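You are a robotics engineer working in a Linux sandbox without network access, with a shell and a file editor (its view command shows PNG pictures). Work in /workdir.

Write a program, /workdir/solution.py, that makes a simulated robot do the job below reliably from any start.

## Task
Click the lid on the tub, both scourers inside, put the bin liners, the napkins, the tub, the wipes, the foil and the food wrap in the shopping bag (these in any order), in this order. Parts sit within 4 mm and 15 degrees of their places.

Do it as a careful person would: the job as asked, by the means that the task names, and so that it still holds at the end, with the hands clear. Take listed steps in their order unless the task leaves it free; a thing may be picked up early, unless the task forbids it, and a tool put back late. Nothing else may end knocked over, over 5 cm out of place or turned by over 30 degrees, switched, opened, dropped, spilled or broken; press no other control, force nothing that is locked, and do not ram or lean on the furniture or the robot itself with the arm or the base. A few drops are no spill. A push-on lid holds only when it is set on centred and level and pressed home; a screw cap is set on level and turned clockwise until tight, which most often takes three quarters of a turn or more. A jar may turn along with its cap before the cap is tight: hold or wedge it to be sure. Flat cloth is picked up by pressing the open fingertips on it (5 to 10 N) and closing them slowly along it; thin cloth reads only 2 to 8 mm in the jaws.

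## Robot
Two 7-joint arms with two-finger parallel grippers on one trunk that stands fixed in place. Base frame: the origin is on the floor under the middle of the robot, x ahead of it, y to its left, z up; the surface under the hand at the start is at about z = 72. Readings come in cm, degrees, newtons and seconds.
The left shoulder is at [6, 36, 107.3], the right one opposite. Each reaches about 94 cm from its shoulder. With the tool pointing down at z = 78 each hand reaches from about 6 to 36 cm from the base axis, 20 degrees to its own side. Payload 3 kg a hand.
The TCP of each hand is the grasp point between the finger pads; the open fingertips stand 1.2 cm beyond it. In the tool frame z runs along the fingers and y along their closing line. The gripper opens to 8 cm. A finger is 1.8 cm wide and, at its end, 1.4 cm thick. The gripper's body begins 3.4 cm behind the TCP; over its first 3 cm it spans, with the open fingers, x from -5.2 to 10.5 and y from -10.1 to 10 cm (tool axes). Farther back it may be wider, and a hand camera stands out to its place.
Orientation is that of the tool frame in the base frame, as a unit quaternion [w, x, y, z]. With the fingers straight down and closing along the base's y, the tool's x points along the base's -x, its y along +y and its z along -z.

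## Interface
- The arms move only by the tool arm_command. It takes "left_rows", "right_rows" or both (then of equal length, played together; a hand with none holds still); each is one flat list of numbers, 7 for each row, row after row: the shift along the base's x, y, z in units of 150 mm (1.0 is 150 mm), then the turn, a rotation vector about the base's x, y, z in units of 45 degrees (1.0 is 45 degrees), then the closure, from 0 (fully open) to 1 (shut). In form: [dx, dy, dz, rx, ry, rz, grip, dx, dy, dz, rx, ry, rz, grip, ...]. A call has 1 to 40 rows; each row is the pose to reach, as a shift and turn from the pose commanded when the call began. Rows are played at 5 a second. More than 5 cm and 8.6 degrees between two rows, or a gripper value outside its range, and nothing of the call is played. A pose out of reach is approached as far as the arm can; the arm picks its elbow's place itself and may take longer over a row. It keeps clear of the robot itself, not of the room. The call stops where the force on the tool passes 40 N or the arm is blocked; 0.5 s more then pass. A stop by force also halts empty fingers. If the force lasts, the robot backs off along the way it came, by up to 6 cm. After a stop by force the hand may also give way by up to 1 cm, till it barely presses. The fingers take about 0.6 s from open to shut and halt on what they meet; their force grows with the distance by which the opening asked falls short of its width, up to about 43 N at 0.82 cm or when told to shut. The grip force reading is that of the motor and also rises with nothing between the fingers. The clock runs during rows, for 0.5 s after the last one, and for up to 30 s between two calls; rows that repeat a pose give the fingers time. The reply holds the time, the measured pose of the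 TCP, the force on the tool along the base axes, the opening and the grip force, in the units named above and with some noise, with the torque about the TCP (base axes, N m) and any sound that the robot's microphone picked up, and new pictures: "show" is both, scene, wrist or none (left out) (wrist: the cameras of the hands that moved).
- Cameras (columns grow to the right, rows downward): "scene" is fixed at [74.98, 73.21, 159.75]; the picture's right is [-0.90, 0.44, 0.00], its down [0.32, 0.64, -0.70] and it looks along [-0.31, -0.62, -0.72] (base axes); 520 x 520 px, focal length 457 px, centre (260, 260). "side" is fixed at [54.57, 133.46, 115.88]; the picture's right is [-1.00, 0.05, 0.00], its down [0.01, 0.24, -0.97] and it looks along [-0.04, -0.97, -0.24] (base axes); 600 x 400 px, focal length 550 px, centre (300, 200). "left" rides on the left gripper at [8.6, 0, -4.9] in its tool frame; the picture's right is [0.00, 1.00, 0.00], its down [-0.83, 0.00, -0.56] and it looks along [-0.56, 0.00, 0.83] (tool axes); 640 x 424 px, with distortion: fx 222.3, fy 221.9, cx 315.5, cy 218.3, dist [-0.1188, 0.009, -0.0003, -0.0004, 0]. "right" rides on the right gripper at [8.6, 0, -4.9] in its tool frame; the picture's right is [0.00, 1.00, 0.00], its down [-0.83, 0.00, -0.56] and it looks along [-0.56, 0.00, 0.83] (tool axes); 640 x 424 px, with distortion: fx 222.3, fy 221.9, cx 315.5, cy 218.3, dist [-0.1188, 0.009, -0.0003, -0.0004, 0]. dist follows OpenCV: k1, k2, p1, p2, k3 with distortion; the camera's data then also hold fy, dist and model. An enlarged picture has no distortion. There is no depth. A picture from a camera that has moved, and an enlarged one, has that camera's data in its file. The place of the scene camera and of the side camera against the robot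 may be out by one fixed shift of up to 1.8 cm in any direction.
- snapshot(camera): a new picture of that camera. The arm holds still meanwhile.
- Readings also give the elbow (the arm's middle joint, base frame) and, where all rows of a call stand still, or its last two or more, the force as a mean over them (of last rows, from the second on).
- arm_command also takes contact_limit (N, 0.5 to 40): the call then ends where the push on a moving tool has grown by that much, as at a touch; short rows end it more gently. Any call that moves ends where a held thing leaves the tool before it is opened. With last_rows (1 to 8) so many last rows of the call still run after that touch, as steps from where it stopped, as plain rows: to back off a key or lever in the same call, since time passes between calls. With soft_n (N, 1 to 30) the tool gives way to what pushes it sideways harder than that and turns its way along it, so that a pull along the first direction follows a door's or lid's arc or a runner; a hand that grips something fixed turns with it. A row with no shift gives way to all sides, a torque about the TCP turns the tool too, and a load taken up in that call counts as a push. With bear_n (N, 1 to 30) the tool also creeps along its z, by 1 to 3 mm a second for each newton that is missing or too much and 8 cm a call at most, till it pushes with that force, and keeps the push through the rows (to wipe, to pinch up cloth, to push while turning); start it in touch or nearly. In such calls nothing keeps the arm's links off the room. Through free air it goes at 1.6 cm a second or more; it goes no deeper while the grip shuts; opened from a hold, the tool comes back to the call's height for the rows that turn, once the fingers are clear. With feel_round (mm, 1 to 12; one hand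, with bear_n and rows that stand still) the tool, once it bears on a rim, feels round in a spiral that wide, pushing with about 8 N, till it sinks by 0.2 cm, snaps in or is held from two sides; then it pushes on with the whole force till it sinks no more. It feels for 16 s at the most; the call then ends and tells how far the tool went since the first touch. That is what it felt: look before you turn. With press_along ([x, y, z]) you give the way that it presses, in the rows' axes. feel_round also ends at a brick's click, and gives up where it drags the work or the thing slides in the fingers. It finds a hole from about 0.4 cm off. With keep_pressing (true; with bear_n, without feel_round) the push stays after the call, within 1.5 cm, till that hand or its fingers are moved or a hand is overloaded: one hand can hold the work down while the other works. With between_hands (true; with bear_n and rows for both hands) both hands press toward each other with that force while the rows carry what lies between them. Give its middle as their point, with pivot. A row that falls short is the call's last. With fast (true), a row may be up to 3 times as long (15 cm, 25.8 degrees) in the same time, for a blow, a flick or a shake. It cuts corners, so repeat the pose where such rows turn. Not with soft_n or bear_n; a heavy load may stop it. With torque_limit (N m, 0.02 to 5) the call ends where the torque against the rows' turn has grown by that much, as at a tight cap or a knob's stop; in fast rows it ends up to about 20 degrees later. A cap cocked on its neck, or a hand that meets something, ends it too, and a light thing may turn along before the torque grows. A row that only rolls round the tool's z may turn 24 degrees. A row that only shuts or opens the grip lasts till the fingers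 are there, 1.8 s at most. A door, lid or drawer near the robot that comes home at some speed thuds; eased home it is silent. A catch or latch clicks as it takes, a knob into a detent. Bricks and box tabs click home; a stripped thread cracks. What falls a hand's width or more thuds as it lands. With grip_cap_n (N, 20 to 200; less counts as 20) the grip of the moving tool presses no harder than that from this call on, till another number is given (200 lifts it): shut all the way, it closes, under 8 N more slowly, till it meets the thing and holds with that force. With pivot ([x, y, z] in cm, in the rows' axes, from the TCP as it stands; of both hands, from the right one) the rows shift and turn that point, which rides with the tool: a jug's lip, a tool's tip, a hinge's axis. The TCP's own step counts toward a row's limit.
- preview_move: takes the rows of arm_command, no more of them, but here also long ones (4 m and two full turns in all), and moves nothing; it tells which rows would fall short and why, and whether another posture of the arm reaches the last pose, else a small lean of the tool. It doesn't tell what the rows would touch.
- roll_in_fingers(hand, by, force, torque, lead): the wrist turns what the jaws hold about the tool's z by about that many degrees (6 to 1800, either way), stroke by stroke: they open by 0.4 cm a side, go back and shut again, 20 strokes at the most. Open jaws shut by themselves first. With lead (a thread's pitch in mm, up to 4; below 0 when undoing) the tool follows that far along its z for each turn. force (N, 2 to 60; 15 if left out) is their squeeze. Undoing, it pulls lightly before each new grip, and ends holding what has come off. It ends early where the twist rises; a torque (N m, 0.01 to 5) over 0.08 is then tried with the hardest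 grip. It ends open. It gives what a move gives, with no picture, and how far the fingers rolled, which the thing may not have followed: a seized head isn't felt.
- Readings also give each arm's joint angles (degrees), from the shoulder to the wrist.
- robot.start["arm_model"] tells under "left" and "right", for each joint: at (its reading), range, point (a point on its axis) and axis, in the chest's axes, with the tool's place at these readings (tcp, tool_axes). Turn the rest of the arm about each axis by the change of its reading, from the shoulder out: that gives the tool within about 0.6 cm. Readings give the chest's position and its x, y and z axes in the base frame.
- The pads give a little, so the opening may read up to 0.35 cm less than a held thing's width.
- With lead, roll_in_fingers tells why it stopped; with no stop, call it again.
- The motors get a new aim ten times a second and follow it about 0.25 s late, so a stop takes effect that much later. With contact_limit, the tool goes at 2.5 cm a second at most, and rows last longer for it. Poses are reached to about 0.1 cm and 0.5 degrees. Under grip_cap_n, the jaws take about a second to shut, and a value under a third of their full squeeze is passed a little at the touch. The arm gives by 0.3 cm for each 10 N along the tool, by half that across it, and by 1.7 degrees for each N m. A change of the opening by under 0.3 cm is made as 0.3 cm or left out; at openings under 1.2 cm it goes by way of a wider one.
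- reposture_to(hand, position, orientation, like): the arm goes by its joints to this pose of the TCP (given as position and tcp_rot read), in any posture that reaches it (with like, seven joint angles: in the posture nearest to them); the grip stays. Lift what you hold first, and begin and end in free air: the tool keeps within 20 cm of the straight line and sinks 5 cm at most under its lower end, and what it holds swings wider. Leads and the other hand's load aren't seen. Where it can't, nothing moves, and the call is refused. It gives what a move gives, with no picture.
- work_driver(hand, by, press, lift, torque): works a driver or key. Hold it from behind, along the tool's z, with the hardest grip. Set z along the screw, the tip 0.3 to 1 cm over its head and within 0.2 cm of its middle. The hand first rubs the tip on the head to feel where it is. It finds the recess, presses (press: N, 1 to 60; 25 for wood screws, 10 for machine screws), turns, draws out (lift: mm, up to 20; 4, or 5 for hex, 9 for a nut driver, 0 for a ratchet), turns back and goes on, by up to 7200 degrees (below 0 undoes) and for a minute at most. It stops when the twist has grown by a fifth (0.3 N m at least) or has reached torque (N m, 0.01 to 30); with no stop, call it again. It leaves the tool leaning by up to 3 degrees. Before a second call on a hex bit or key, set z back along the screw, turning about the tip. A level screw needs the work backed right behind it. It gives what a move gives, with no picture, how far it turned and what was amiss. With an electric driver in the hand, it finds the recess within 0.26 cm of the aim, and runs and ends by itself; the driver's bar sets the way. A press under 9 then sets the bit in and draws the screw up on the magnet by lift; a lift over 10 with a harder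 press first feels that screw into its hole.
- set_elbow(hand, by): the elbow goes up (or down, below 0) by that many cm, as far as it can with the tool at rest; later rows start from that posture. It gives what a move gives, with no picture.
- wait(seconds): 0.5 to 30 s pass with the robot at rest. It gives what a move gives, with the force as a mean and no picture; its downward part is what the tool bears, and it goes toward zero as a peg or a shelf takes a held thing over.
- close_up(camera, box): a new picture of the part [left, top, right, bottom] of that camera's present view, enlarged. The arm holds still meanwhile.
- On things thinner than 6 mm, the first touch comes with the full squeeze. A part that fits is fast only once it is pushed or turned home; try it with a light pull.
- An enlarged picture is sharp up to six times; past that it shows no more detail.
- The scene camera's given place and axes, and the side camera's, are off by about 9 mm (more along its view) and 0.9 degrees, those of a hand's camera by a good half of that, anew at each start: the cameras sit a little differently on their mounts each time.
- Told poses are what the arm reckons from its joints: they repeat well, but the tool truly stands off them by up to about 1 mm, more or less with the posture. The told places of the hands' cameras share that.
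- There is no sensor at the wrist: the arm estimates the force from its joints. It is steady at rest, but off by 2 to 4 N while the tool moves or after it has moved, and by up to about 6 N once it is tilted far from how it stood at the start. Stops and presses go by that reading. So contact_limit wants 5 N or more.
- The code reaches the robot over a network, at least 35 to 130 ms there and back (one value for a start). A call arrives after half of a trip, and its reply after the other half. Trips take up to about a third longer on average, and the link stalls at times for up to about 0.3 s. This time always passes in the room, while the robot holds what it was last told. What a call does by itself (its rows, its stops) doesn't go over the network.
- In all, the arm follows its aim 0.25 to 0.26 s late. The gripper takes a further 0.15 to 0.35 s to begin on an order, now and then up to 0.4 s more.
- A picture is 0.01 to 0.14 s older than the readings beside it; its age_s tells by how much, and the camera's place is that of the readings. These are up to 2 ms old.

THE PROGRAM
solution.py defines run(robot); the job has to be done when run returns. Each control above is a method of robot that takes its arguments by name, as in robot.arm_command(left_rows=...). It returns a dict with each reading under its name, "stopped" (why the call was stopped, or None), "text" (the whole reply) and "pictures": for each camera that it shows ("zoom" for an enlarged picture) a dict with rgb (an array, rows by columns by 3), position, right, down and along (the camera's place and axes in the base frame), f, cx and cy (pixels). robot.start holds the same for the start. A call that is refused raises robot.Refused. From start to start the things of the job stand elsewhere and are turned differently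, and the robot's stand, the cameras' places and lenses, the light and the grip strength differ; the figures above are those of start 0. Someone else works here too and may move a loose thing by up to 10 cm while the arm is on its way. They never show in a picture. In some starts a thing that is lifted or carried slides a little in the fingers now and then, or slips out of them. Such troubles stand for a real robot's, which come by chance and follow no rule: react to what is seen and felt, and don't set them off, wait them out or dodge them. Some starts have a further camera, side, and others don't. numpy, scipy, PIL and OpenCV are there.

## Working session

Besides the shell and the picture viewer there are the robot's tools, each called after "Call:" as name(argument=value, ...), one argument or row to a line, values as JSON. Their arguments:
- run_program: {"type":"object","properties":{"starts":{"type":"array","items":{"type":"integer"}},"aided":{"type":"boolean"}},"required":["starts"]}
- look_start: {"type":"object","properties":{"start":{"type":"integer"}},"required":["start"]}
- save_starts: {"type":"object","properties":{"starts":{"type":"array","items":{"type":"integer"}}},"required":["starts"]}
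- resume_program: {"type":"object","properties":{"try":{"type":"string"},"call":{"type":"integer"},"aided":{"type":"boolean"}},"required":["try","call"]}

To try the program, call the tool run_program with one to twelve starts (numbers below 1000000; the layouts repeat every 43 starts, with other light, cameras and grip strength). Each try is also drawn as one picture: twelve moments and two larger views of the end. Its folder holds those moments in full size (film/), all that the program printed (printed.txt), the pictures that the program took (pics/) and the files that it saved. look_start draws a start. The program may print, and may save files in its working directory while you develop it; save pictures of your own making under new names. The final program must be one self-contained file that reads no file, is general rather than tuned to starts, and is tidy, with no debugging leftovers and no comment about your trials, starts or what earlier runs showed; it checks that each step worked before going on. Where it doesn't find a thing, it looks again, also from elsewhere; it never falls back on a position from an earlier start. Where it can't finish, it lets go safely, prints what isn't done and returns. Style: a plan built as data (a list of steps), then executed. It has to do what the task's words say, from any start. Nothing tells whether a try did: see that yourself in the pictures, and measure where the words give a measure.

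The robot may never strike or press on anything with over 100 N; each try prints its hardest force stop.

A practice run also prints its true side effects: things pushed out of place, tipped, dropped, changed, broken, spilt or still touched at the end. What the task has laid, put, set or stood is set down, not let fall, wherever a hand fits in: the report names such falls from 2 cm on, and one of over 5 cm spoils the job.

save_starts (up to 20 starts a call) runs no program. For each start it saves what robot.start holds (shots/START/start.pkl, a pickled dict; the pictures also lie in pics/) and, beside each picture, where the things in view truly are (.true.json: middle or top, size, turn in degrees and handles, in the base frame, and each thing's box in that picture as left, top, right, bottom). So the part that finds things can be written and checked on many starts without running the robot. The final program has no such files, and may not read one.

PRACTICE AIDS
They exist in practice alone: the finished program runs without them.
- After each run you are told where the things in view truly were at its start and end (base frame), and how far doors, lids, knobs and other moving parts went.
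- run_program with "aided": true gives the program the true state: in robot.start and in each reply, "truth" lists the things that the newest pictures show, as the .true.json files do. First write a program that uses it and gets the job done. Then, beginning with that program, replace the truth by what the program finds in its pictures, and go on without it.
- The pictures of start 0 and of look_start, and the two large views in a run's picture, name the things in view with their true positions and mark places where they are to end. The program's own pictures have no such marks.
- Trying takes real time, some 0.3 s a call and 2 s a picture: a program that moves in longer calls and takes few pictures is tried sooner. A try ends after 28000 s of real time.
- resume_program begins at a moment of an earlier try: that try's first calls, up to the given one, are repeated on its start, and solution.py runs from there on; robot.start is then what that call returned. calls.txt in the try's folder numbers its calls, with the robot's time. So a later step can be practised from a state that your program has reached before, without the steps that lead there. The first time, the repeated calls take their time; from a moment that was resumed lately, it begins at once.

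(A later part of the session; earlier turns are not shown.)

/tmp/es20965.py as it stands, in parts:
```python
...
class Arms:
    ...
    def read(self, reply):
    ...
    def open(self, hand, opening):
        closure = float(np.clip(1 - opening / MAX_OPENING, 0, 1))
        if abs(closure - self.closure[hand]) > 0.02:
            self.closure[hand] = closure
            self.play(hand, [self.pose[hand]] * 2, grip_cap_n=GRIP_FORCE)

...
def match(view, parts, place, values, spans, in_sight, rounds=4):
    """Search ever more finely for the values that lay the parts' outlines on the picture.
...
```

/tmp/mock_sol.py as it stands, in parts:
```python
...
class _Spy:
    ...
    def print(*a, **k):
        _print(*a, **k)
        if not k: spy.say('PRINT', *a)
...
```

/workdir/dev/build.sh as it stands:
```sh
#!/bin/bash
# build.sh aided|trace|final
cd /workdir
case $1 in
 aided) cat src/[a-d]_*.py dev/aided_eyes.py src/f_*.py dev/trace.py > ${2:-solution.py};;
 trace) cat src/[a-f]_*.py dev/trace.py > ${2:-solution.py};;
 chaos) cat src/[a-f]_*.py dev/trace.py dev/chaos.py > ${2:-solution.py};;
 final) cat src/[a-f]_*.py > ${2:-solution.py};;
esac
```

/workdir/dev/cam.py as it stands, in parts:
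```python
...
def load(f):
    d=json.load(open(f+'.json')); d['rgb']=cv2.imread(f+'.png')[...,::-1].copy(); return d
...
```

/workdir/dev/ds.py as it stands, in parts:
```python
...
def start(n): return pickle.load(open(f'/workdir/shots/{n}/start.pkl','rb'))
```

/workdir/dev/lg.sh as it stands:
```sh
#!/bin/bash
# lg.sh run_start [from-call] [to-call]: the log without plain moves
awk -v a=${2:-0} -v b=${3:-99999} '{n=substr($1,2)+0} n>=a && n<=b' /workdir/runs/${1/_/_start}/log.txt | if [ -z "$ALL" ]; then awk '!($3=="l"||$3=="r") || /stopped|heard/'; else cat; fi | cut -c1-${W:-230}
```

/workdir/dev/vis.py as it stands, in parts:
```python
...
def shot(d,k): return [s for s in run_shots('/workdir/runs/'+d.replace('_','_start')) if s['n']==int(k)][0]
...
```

View /tmp/a.png

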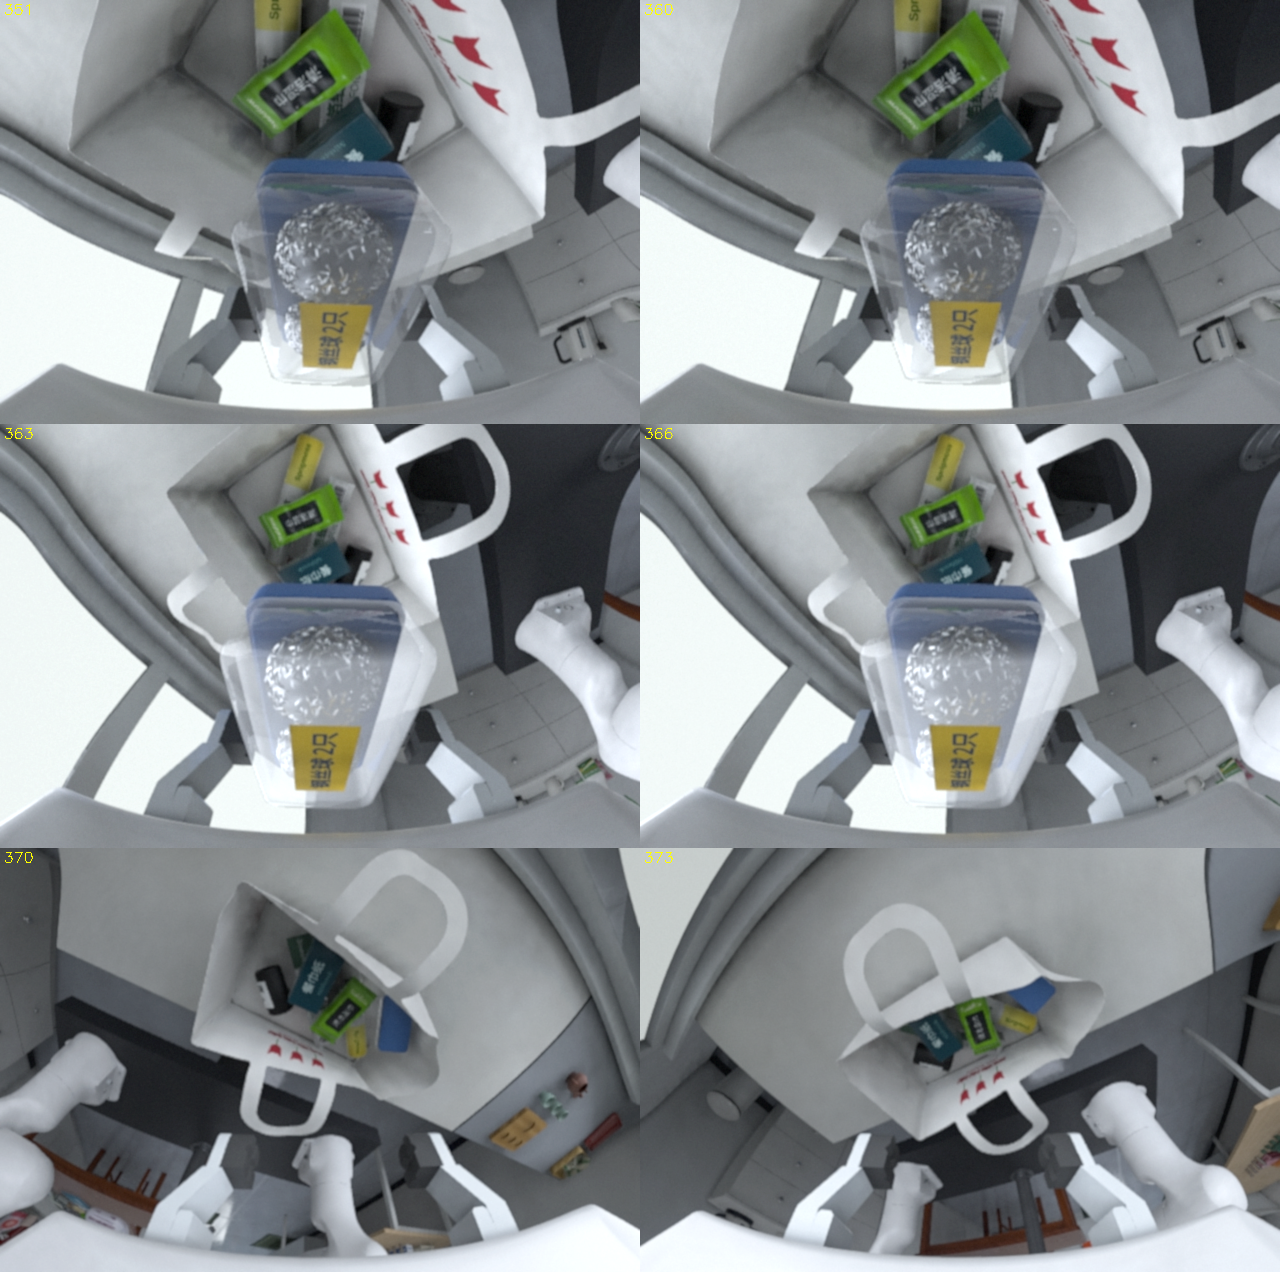

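```bash
cd /workdir && cat dev/shots.py; for s in 143 18 22 38 13 239 26 67; do echo == $s; n=$(grep -n "put_in_bag \['closed" runs/092_start$s/log.txt | head -1 | cut -d: -f1); tail -n +$n runs/092_start$s/log.txt | grep -E "w 5\.[0-9]+ ff [1-9]|LASTLOOK|w 6.5" | cut -c1-120 | sed -n '1,3p;9,12p'; done
```

```text
NOVIS=1
exec(open('/workdir/dev/vis.py').read())
import sys
d=sys.argv[1]; L=[]
for k in sys.argv[2:]:
    s=shot(d,k); im=pic(s)['rgb'][...,::-1].copy(); im=(np.clip(im/np.percentile(im,99),0,1)**.8*255).astype(np.uint8); cv2.putText(im,k,(3,14),0,.5,(0,255,255),1); L.append(im)
while len(L)%2: L.append(L[0]*0)
cv2.imwrite('/tmp/a.png',np.vstack([np.hstack(L[i:i+2]) for i in range(0,len(L),2)]))
== 143
#431 t=557.7 LASTLOOK closed tub | merit 0.82 seen 1.00 doubt 0.16 shift 0.08
#434 t=564.5 l 2 [76.85, 13.93, 75.63] F [-0.5, 0.3, 1.4] w 5.8 ff 11.8 q [21, 60, -5, 73, 5, 47, -106] 
#435 t=565.7 l 3 [76.94, 13.85, 79.19] F [-2.1, 0.4, -1.3] w 5.8 ff 11.6 q [12, 59, 4, 68, 13, 59, -114] 
#444 t=580.0 l 7 [52.31, -5.45, 87.14] F [-2.5, 1.6, 0.2] w 5.8 ff 11.6 q [70, 31, -27, 112, -3, 40, 93] 
#445 t=582.0 l 7 [52.3, -5.43, 85.74] F [0.1, 0.5, 1.1] w 5.8 ff 11.2 q [69, 33, -26, 111, -2, 40, 93] {'contact_limit':
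#446 t=583.2 l 2 [52.3, -5.42, 85.82] F [0.3, 1.2, 0.3] w 6.5 ff 0.0 q [69, 32, -26, 111, -2, 40, 93] 
#447 t=584.4 l 3 [52.32, -5.4, 87.62] F [-3.0, 1.2, -1.2] w 6.5 ff 0.1 q [70, 30, -27, 112, -3, 41, 93] 
== 18
#332 t=448.4 LASTLOOK closed tub | merit 0.78 seen 1.00 doubt 0.17 shift 0.22
#335 t=455.9 l 2 [60.07, 38.13, 75.59] F [2.7, 0.2, -1.4] w 5.8 ff 10.8 q [-51, 48, 45, 122, -60, 37, 38] 
#336 t=457.1 l 3 [60.09, 38.07, 79.25] F [-0.3, 0.2, -1.0] w 5.8 ff 10.4 q [-51, 38, 41, 129, -77, 20, 56] 
#345 t=469.8 l 7 [47.6, -0.11, 85.8] F [-0.1, 0.3, -0.4] w 5.8 ff 10.7 q [-92, -28, 136, 127, 7, 33, 87] {'contact_limit
#346 t=471.4 l 2 [47.6, -0.11, 85.81] F [-0.1, 0.3, 0.2] w 6.51 ff 0.1 q [-92, -28, 136, 127, 7, 33, 87] 
#347 t=472.8 l 3 [47.56, -0.18, 87.63] F [-0.1, 0.2, -1.8] w 6.51 ff 0.1 q [-90, -26, 134, 127, 6, 35, 88] 
#348 t=473.6 l 1 [47.45, 0.07, 88.6] F [-0.2, -0.3, -2.4] w 6.51 ff 0.1 q [-88, -24, 132, 128, 4, 36, 88] 
== 22
#334 t=418.7 LASTLOOK closed tub | merit 0.69 seen 1.00 doubt 0.14 shift 0.05
#337 t=425.5 l 2 [35.52, 21.2, 75.63] F [0.9, 0.9, 0.4] w 5.81 ff 16.6 q [-21, 24, 31, 156, -77, 12, -17] 
#338 t=426.8 l 3 [35.49, 21.18, 79.13] F [1.0, -1.7, -3.0] w 5.81 ff 16.5 q [-19, 12, 41, 159, -59, 27, -23] 
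#347 t=436.8 l 7 [42.79, -5.22, 85.8] F [0.4, 0.6, -0.8] w 5.81 ff 16.9 q [10, 28, 42, 122, -48, 48, -50] {'contact_limi
#348 t=438.0 l 2 [42.8, -5.21, 85.79] F [0.3, 0.6, -0.1] w 6.5 ff 0.1 q [10, 28, 42, 122, -48, 48, -50] 
#349 t=439.1 l 3 [42.8, -5.22, 87.67] F [-0.4, -0.2, -2.1] w 6.5 ff 0.0 q [8, 26, 44, 122, -45, 50, -52] 
#350 t=439.9 l 1 [42.52, -5.1, 88.6] F [0.6, -0.3, -1.3] w 6.5 ff 0.0 q [8, 24, 45, 123, -44, 50, -52] 
== 38
#404 t=550.3 LASTLOOK closed tub | merit 0.76 seen 1.00 doubt 0.18 shift 0.11
#407 t=556.5 r 2 [42.32, 12.11, 75.63] F [-1.1, -0.3, -0.4] w 5.8 ff 13.3 q [21, 46, 31, 111, -40, 34, -161] 
#408 t=557.8 r 3 [42.18, 12.07, 79.18] F [0.4, -0.1, -0.9] w 5.8 ff 13.2 q [23, 47, 34, 100, -32, 60, -168] 
#417 t=571.2 r 7 [42.14, -15.01, 87.16] F [-1.3, -0.1, 0.1] w 5.8 ff 13.1 q [-9, 0, 44, 160, 30, 5, -40] 
#418 t=573.2 r 7 [42.21, -15.11, 85.7] F [-0.3, -1.0, 0.6] w 5.8 ff 13.9 q [-6, 4, 39, 161, 20, 2, -32] {'contact_limit'
#419 t=574.6 r 2 [42.21, -15.1, 85.71] F [-0.4, -1.0, 1.4] w 6.5 ff 0.1 q [-6, 4, 39, 161, 20, 2, -32] 
#420 t=575.8 r 3 [42.24, -15.05, 87.7] F [-0.9, -0.3, 0.4] w 6.5 ff 0.2 q [-7, -1, 42, 160, 32, 6, -41] 
== 13
#351 t=461.0 LASTLOOK closed tub | merit 0.73 seen 1.00 doubt 0.18 shift 0.15
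#354 t=466.9 l 2 [57.71, 20.94, 75.58] F [1.2, -0.1, 2.0] w 5.8 ff 8.9 q [40, 35, -20, 126, 30, 24, -97] 
#355 t=468.2 l 3 [57.75, 20.93, 79.17] F [-0.3, -0.9, 1.8] w 5.8 ff 8.5 q [27, 28, -11, 127, 44, 28, -114] 
#364 t=481.6 l 7 [52.66, -5.33, 85.72] F [-0.2, -0.4, 0.9] w 5.8 ff 8.5 q [60, 31, -17, 111, -10, 40, 98] {'contact_limi
#365 t=482.8 l 2 [52.66, -5.32, 85.78] F [-0.1, -0.8, 1.7] w 6.5 ff 0.1 q [60, 31, -17, 111, -10, 40, 98] 
#366 t=484.1 l 3 [52.6, -5.27, 87.67] F [0.3, -1.2, -1.3] w 6.5 ff 0.0 q [60, 29, -17, 111, -11, 42, 98] 
#367 t=484.9 l 1 [52.47, -5.2, 88.56] F [1.0, -0.5, -0.6] w 6.5 ff 0.0 q [60, 28, -17, 112, -11, 42, 98] 
== 239
#356 t=465.6 LASTLOOK closed tub | merit 0.79 seen 1.00 doubt 0.16 shift 0.08
#359 t=472.2 l 2 [54.2, 28.76, 75.69] F [0.4, 0.3, 0.9] w 5.8 ff 11.4 q [44, 33, -30, 134, 45, 23, -39] 
#360 t=473.7 l 3 [54.17, 28.74, 79.24] F [1.2, -0.4, -0.1] w 5.8 ff 11.8 q [30, 25, -11, 139, 69, 4, -64] 
#369 t=486.7 l 7 [52.56, -5.46, 85.76] F [1.2, 0.3, 0.6] w 5.8 ff 11.7 q [65, 32, -22, 111, -6, 39, 95] {'contact_limit'
#370 t=488.0 l 2 [52.56, -5.46, 85.77] F [1.1, 0.3, 1.4] w 6.5 ff 0.1 q [65, 32, -22, 111, -6, 39, 95] 
#371 t=489.2 l 3 [52.59, -5.41, 87.72] F [1.2, 1.4, 0.4] w 6.5 ff 0.1 q [66, 30, -23, 111, -7, 42, 96] 
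#372 t=490.1 l 1 [52.35, -5.25, 88.64] F [1.4, 1.1, -0.4] w 6.5 ff 0.1 q [66, 28, -23, 112, -7, 42, 95] 
== 26
#358 t=466.6 LASTLOOK closed tub | merit 0.79 seen 1.00 doubt 0.17 shift 0.08
#361 t=473.4 l 2 [62.99, 10.75, 75.59] F [-0.9, 1.8, 0.5] w 5.79 ff 12.5 q [37, 43, -13, 108, 17, 31, -108] 
#362 t=474.6 l 3 [62.88, 10.73, 79.21] F [-1.8, 1.1, 0.3] w 5.79 ff 12.8 q [26, 38, -5, 107, 28, 40, -120] 
#371 t=487.6 l 7 [62.77, -15.15, 87.17] F [-4.5, 2.6, -0.5] w 5.79 ff 12.7 q [67, 59, -36, 67, 17, 61, 84] 
#372 t=489.6 l 7 [62.7, -15.19, 85.76] F [-0.8, 1.7, -0.8] w 5.79 ff 12.9 q [67, 60, -35, 67, 17, 60, 84] {'contact_limi
#373 t=490.8 l 2 [62.71, -15.19, 85.76] F [-0.8, 1.8, -0.2] w 6.51 ff 0.0 q [67, 60, -35, 67, 17, 60, 84] 
#374 t=492.1 l 3 [62.73, -15.15, 87.66] F [-3.6, 0.3, 1.5] w 6.51 ff 0.1 q [67, 58, -35, 68, 17, 61, 83] 
== 67
#350 t=443.9 LASTLOOK closed tub | merit 0.73 seen 1.00 doubt 0.15 shift 0.10
#353 t=450.5 l 2 [57.11, 21.44, 75.56] F [-0.4, -0.6, 0.4] w 5.81 ff 11.1 q [2, 33, 12, 128, -18, 21, -32] 
#354 t=451.7 l 3 [57.22, 21.28, 79.22] F [-1.0, -0.9, -0.9] w 5.81 ff 11.2 q [-16, 30, 27, 136, -9, 8, -45] 
#363 t=463.7 l 7 [52.39, -5.3, 85.74] F [-1.2, 0.1, -0.7] w 5.81 ff 11.0 q [16, 34, 31, 109, -44, 49, 119] {'contact_lim
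#364 t=465.1 l 2 [52.39, -5.29, 85.75] F [-1.3, 0.2, 0.0] w 6.51 ff 0.0 q [16, 34, 31, 109, -44, 49, 119] 
#365 t=466.3 l 3 [52.4, -5.31, 87.67] F [-1.3, 0.6, 0.1] w 6.51 ff 0.0 q [16, 32, 32, 109, -42, 50, 118] 
#366 t=467.1 l 1 [52.27, -5.15, 88.59] F [-0.5, -1.1, 0.1] w 6.51 ff 0.1 q [15, 31, 32, 110, -41, 52, 116] 
```

```bash
cd /workdir && cat > /tmp/cmp.py <<'EOF'
NOVIS=1
exec(open('/workdir/dev/vis.py').read())
import pickle
L=[]
def add(d,k):
    s=shot(d,k); im=pic(s)['rgb'][...,::-1].copy(); im=(np.clip(im/np.percentile(im,99),0,1)**.8*255).astype(np.uint8)
    im=cv2.resize(im[120:424,170:470],None,fx=1.4,fy=1.4,interpolation=cv2.INTER_CUBIC); cv2.putText(im,f'{d} {k}',(3,14),0,.5,(0,255,255),1); L.append(im)
for d in ('092_7','092_143','092_18','092_22','092_38'):
    S=pickle.load(open(f'/workdir/runs/{d.replace("_","_start")}/shots.pkl','rb'))
    ks=[s['n'] for s in S if s['load'] and s['load'][0]=='closed tub']
    if d=='092_7': add(d,342)
    add(d,ks[-1])
cv2.imwrite('/tmp/a.png',np.vstack([np.hstack(L[i:i+3]) for i in range(0,6,3)]))
EOF
python3 /tmp/cmp.py; W=200 ALL=1 dev/lg.sh 092_7 95 150
```

```text
#95 t=129.2 l 3 [64.16, 24.35, 81.49] F [-2.4, 1.4, 0.6] w 5.69 ff 3.1 q [-4, 32, 15, 117, -14, 33, -8] 
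#96 t=129.2 placement 0.1s lid left c0.1 [39.4 16.9 76.3] y-46 p0 r0 o8.0 0.0 step[0. 0.]
#97 t=131.5 l 7 [39.45, 16.97, 83.46] F [-0.3, 2.5, -0.7] w 5.69 ff 3.1 q [0, 4, 28, 159, -7, 18, -12] 
#98 t=131.5 seen 0.8s  {'first scourer': 1, 'second scourer': -1} 
#99 t=131.5 placement 0.1s lid left c0.0 [39.4 16.9 76.3] y-46 p0 r0 o8.0 0.0 step[0. 0.]
#100 t=133.3 l 1 [39.48, 16.97, 83.45] F [-1.9, 3.0, -0.4] w 5.69 ff 3.1 q [0, 4, 28, 159, -7, 18, -12] 
#101 t=135.1 l 6 [39.4, 16.89, 77.9] F [-2.5, 1.0, 3.3] w 5.77 ff 5.4 q [9, 17, 15, 156, -27, 9, 4] 
#102 t=137.3 l 8 [39.42, 16.94, 76.38] F [-1.0, 1.3, 0.8] w 5.8 ff 7.7 q [12, 20, 10, 154, -30, 7, 6] {'contact_limit': 8}
#103 t=138.7 l 2 [39.43, 17.03, 76.39] F [-0.9, -0.4, 1.4] w 8.0 ff 0.1 q [12, 20, 10, 155, -30, 7, 6] 
#104 t=140.1 l 4 [39.43, 16.93, 79.87] F [-2.0, 2.7, 0.0] w 8.0 ff 0.0 q [4, 12, 21, 157, -21, 12, -1] 
#105 t=141.3 l 3 [39.48, 16.97, 83.47] F [-1.1, 1.4, 0.8] w 8.0 ff 0.2 q [-1, 4, 29, 159, -7, 18, -11] 
#106 t=141.3 seen 0.7s closed t (39.6,17.1,134) d0.17 e0.30  
#106 t=141.3 ===== click_lid []
#108 t=144.1 l 6 [39.41, 16.91, 98.06] F [-1.0, 1.7, -0.7] w 8.0 ff 0.1 q [1, -24, 30, 155, 16, 47, -29] 
#109 t=144.9 l 1 [39.58, 17.12, 97.93] F [-0.5, 0.1, 0.5] w 8.0 ff 0.0 q [0, -24, 30, 155, 16, 47, -28] 
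#110 t=144.9 seen 0.1s   
#112 t=146.9 l 6 [39.63, 17.14, 81.32] F [-0.6, 1.0, 1.4] w 8.0 ff 0.1 q [-4, 10, 28, 158, -19, 15, -3] 
#113 t=146.9 seen 0.7s closed t (39.6,17.2,135) d0.16 e0.32  
#115 t=148.7 l 1 [39.61, 17.27, 81.31] F [-0.5, 1.1, 0.6] w 8.0 ff 0.0 q [-4, 10, 29, 158, -18, 14, -4] 
#116 t=149.9 l 3 [39.57, 17.14, 77.69] F [-2.3, 1.0, 2.5] w 8.0 ff 0.1 q [5, 18, 17, 155, -32, 10, 7] 
#117 t=149.9 LASTLOOK closed tub | merit 0.69 seen 1.00 doubt 0.15 shift 0.06
#118 t=153.0 l 12 [39.6, 17.12, 74.13] F [-1.4, 0.9, 2.2] w 8.0 ff 0.1 q [15, 25, 6, 152, -39, 4, 14] {'contact_limit': 8}
#119 t=154.4 l 2 [39.59, 17.13, 74.14] F [-1.4, 0.9, 2.1] w 6.31 ff 0.1 q [15, 25, 6, 152, -39, 4, 14] 
#120 t=155.8 l 2 [39.59, 17.13, 74.14] F [-1.5, 1.1, 2.3] w 5.85 ff 8.5 q [15, 25, 6, 152, -39, 4, 14] 
#121 t=157.0 l 2 [39.59, 17.13, 74.14] F [-1.3, 0.9, 2.0] w 6.25 ff 0.0 q [15, 25, 6, 152, -39, 4, 14] 
#122 t=158.2 l 3 [39.61, 17.17, 75.7] F [-3.2, 0.8, 0.5] w 6.25 ff 0.0 q [10, 21, 11, 153, -36, 7, 11] 
#123 t=159.4 l 2 [39.6, 17.17, 75.68] F [-3.1, 0.7, 0.6] w 5.81 ff 6.5 q [10, 22, 11, 153, -36, 7, 11] 
#124 t=161.0 l 5 [40.25, 16.51, 75.69] F [-1.8, 5.2, 0.1] w 5.81 ff 6.6 q [10, 22, 12, 152, -35, 8, 10] 
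#125 t=162.4 l 2 [40.25, 16.51, 75.69] F [-1.9, 5.1, 0.0] w 6.6 ff 0.0 q [10, 22, 12, 152, -35, 8, 10] 
#126 t=163.8 l 4 [40.2, 16.48, 79.11] F [-2.9, 1.2, -1.7] w 6.6 ff 0.0 q [2, 15, 22, 155, -27, 12, 4] 
#127 t=165.3 l 2 [40.2, 16.48, 79.17] F [-1.8, 0.8, -0.9] w 3.02 ff 0.1 q [2, 15, 22, 155, -27, 12, 4] 
#128 t=166.5 l 3 [40.31, 16.53, 78.12] F [-1.1, 0.4, -1.2] w 3.02 ff 0.0 q [3, 18, 20, 154, -32, 11, 8] 
#129 t=169.7 l 18 [40.24, 16.45, 77.54] F [-1.2, 2.6, 2.7] w 3.02 ff 0.1 q [4, 19, 18, 153, -33, 10, 9] {'contact_limit': 24} heard: snap stopped in row 13 (left hand): the force on the tool changed b
#130 t=170.9 l 3 [40.23, 16.57, 78.4] F [-2.7, 3.7, -0.5] w 3.02 ff 0.0 q [2, 17, 21, 154, -31, 12, 7] 
#131 t=172.1 l 3 [39.55, 17.19, 81.39] F [-1.0, 0.5, -1.2] w 3.02 ff 0.0 q [-6, 10, 30, 158, -20, 14, -2] 
#132 t=173.7 l 2 [39.56, 17.17, 81.38] F [-1.3, 0.5, -0.8] w 8.0 ff 0.0 q [-6, 10, 31, 158, -19, 15, -3] 
#133 t=173.7 seen 0.8s closed t (40.1,16.7,134) d0.17 e0.20  
#133 t=173.7 ===== fold_handle_out []
#134 t=176.3 l 6 [39.56, 17.14, 97.93] F [0.1, 2.5, 0.1] w 8.0 ff 0.1 q [-4, -25, 34, 155, 18, 47, -30] 
#135 t=176.3 viewpoint 0.0s left [ 47.3 -10.5 112.1] y-60 p0 r0
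#136 t=178.8 l 9 [47.38, -10.45, 112.13] F [-2.3, 1.5, 0.1] w 8.0 ff 0.0 q [6, 16, 48, 96, -12, 73, -3] 
#137 t=178.8 seen 0.4s wipes (57.1,-49.8,159) d0.37 e0.37; bag (46.8,-8.9,1) d0.30 e0.18  droop [1]
#138 t=178.8 handle_arc 0.0s left [50.3 -8.8 85.4] y-89 p0 r-20 [24.8 -9.1 88. ] y-89 p0 r0
#139 t=181.4 l 7 [50.23, -8.85, 99.99] F [-1.2, 1.6, 1.9] w 8.0 ff 0.0 q [2, 37, 51, 90, -13, 79, -36] 
#140 t=182.8 l 2 [50.23, -8.87, 100.0] F [-1.5, 2.2, 1.3] w 5.6 ff 0.0 q [2, 37, 51, 90, -13, 78, -36] 
#141 t=185.0 l 7 [50.36, -8.88, 85.36] F [-1.0, 2.0, 1.6] w 5.6 ff 0.2 q [6, 48, 44, 94, -20, 65, -35] 
#142 t=186.8 l 4 [50.37, -8.88, 85.39] F [-1.1, 1.8, 1.8] w 0.0 ff 17.8 q [6, 48, 44, 94, -20, 64, -35] 
#143 t=191.6 l 21 [24.78, -9.06, 88.03] F [-0.4, 2.5, 2.0] w 0.0 ff 17.4 q [10, 16, 56, 139, -24, 34, -4] 
#144 t=193.4 l 2 [24.78, -9.06, 88.03] F [-0.5, 2.7, 1.7] w 7.93 ff 0.0 q [10, 16, 56, 139, -24, 34, -4] 
#145 t=195.4 l 7 [26.79, -9.1, 101.96] F [-1.3, 1.2, -1.0] w 7.93 ff 0.1 q [0, -12, 64, 132, 13, 54, -34] 
#146 t=195.4 viewpoint 0.0s left [ 46.8 -10.7 112.1] y-90 p0 r0
#147 t=197.6 l 7 [46.87, -10.7, 112.1] F [-1.2, 2.3, 0.8] w 7.93 ff 0.1 q [-1, 19, 57, 96, -16, 74, -31] 
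#148 t=197.6 seen 0.4s wipes (57.2,-49.8,159) d0.37 e0.31; bag (47.1,-9.0,1) d0.30 e1.05!!  droop []
#148 t=197.6 ===== put_in_bag ['food wrap']
#150 t=197.6 preview right hand would fall short: row 8, 9, 10, 11 (row 8: the arm would meet the other arm; short by 8.4 cm and 40.0 degrees; another posture of the arm reaches the last pose)
```

View /tmp/a.png

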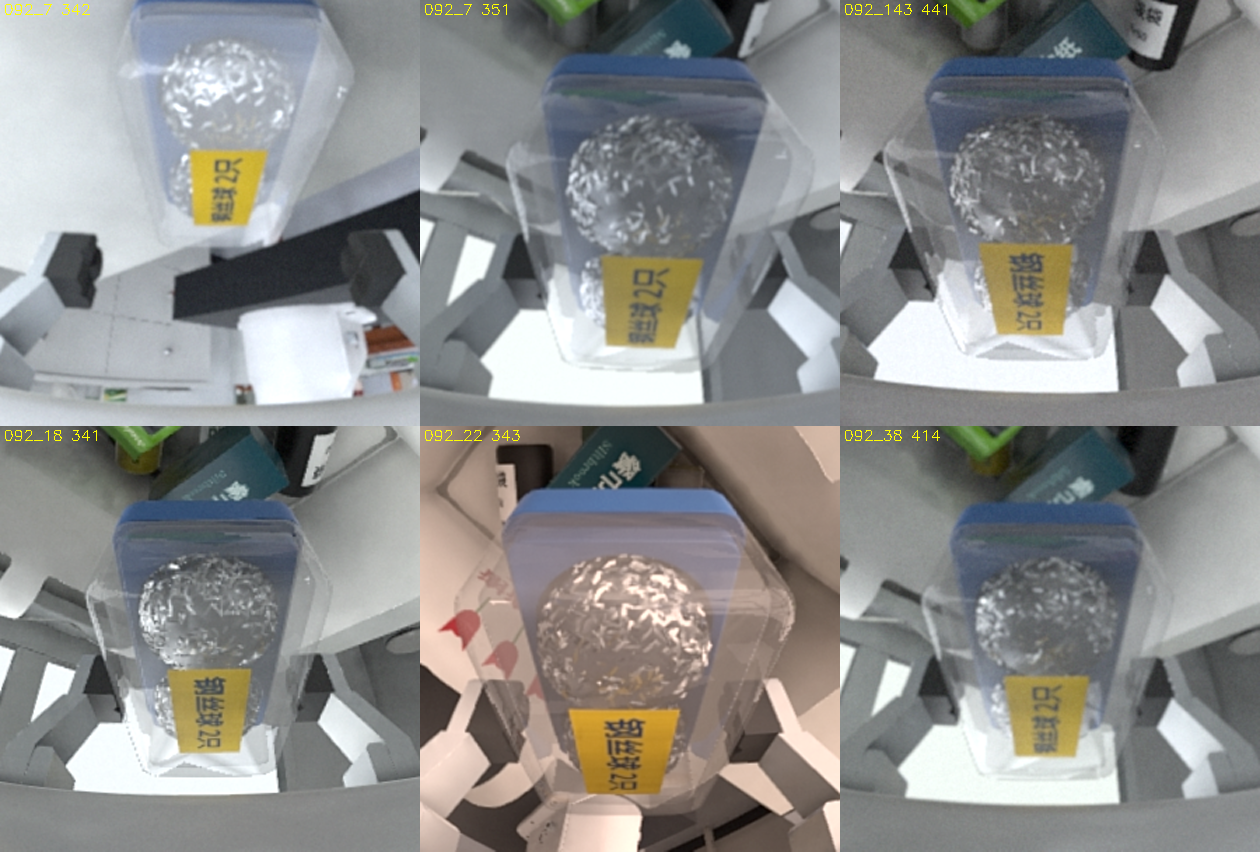

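```bash
cd /workdir && cat dev/resume.py dev/resume2.py; python3 - <<'EOF'
import glob,re,numpy as np
lo=hi=n=0; L=[]
for f in sorted(glob.glob('/workdir/runs/0[6-9]*/log.txt')):
    m5=0;mh=0
    for l in open(f):
        m=re.match(r'#(\d+) t=\S+ [lr] \d+ \[(.*?)\].* q \[(.*?)\]',l)
        if m:
            z=float(m[2].split(',')[2]); q=[int(x) for x in m[3].split(',')]
            m5=max(m5,abs(q[4]))
            if z>96: mh=max(mh,abs(q[4]))
    n+=1
    if m5>100: L.append((f.split('/')[3],m5,mh))
print(n,len(L)); print(L)
import pickle
print([j['range'] for j in pickle.load(open('/workdir/shots/7/start.pkl','rb'))['arm_model']['left']['joints']])
EOF
```

```text
# resume.py RUN_START CALL ['python code run before the plan, with job'] [until-step-title]: builds solution.py that goes on from that shot
import sys,os,pickle,numpy as np
d,k=sys.argv[1],int(sys.argv[2]); code=sys.argv[3] if len(sys.argv)>3 else 'pass'; until=sys.argv[4] if len(sys.argv)>4 else None
S=pickle.load(open(f"/workdir/runs/{d.replace('_','_start')}/shots.pkl",'rb')); s=[x for x in S if x['n']<=k][-1]
s={a:b for a,b in s.items() if a not in('truth','cam')}; s['mounts']={x['hand']:x['mount'] for x in S if 'mount' in x}
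os.system('/workdir/dev/build.sh trace')
body='\n'.join('        '+l for l in code.split('\n'))
open('/workdir/solution.py','a').write(f'''
_S = _pickle.loads({pickle.dumps(s)!r})
def _run(robot):
    job = Job(robot); w = job.world; s = _S; robot.job = job; robot.step = 'resume'
    w.table = Solid(**s['table']); w.bag = Solid(**s['bag']); w.loose = {{n: Solid(**x) for n, x in s['loose'].items()}}; w.seated = dict(s['seated']); w.covered = s['covered']
    for n, x in s['packed'].items(): w.pack(n, Solid(**x))
    if w.covered and 'lid' not in w.loose: job.arms.sounds = ['snap']
    w.drooping = [] if w.packed else None
    job.arms.working = hand = s['hand']; arms = job.arms
    for h, m in s['mounts'].items(): job.eyes.mountings[h] = [m] * 5
    arms.closure[hand] = 1 - arms.width(hand) / 8
    if s['load']:
        n = s['load'][0]; job.load = Load(n, KINDS[n].at(0, 0, 0), Grip(**s['load'][1]))
        arms.closure[hand] = 1.0 if KINDS[n].squeeze is None else 1 - (KINDS[n].size[1] - KINDS[n].squeeze) / 8
    def drop(x, y, yaw=None, z=98.0):
        p = arms.pose[hand]; arms.go(hand, p.level_with(98.0))
        arms.go(hand, replace(p, at=w.bag.outer([x, y, z - w.bag.centre[2]]), yaw=p.yaw if yaw is None else nearest_turn(yaw, p.yaw, 180)))
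        arms.open(hand, 8.0); arms.go(hand, arms.pose[hand].level_with(99.0)); job.attempt(Job.recover)
    if True:
{body}
    plan = PLAN if not {until!r} else PLAN[:1 + [x.title for x in PLAN].index({until!r})]
    undone = job.carry_out(plan)
    job.attempt(Job.withdraw)
    print('Not done: ' + '; '.join(step.title for step in undone) if undone else 'Done.')
''')
print('resume at',s['n'],s['step'],'load',s['load'])
# resume2.py HAND 'python code' [until-step-title]: builds solution.py that surveys, runs the code and goes on with the plan
import sys,os
hand,code=sys.argv[1:3]; until=sys.argv[3] if len(sys.argv)>3 else None
os.system('/workdir/dev/build.sh trace')
body='\n'.join('    '+l for l in code.split('\n'))
open('/workdir/solution.py','a').write(f'''
_S = None
def _run(robot):
    job = Job(robot); w = job.world; robot.job = job; robot.step = 'resume'; arms = job.arms
    arms.working = hand = {hand!r}; arms.closure[hand] = 1 - arms.width(hand) / 8
{body}
    plan = PLAN if not {until!r} else PLAN[:1 + [x.title for x in PLAN].index({until!r})]
    undone = job.carry_out(plan)
    job.attempt(Job.withdraw)
    print('Not done: ' + '; '.join(step.title for step in undone) if undone else 'Done.')
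''')
108 11
[('061_start90', 107, 93), ('063_start97', 106, 66), ('069_start136', 155, 56), ('070_start142', 125, 43), ('084_start239', 122, 58), ('090_start1011', 101, 68), ('091_start22', 104, 72), ('091_start7', 138, 68), ('092_start13', 131, 43), ('092_start239', 114, 41), ('092_start93', 128, 50)]Traceback (most recent call last):
  File "<stdin>", line 15, in <module>
KeyError: 'joints'
```

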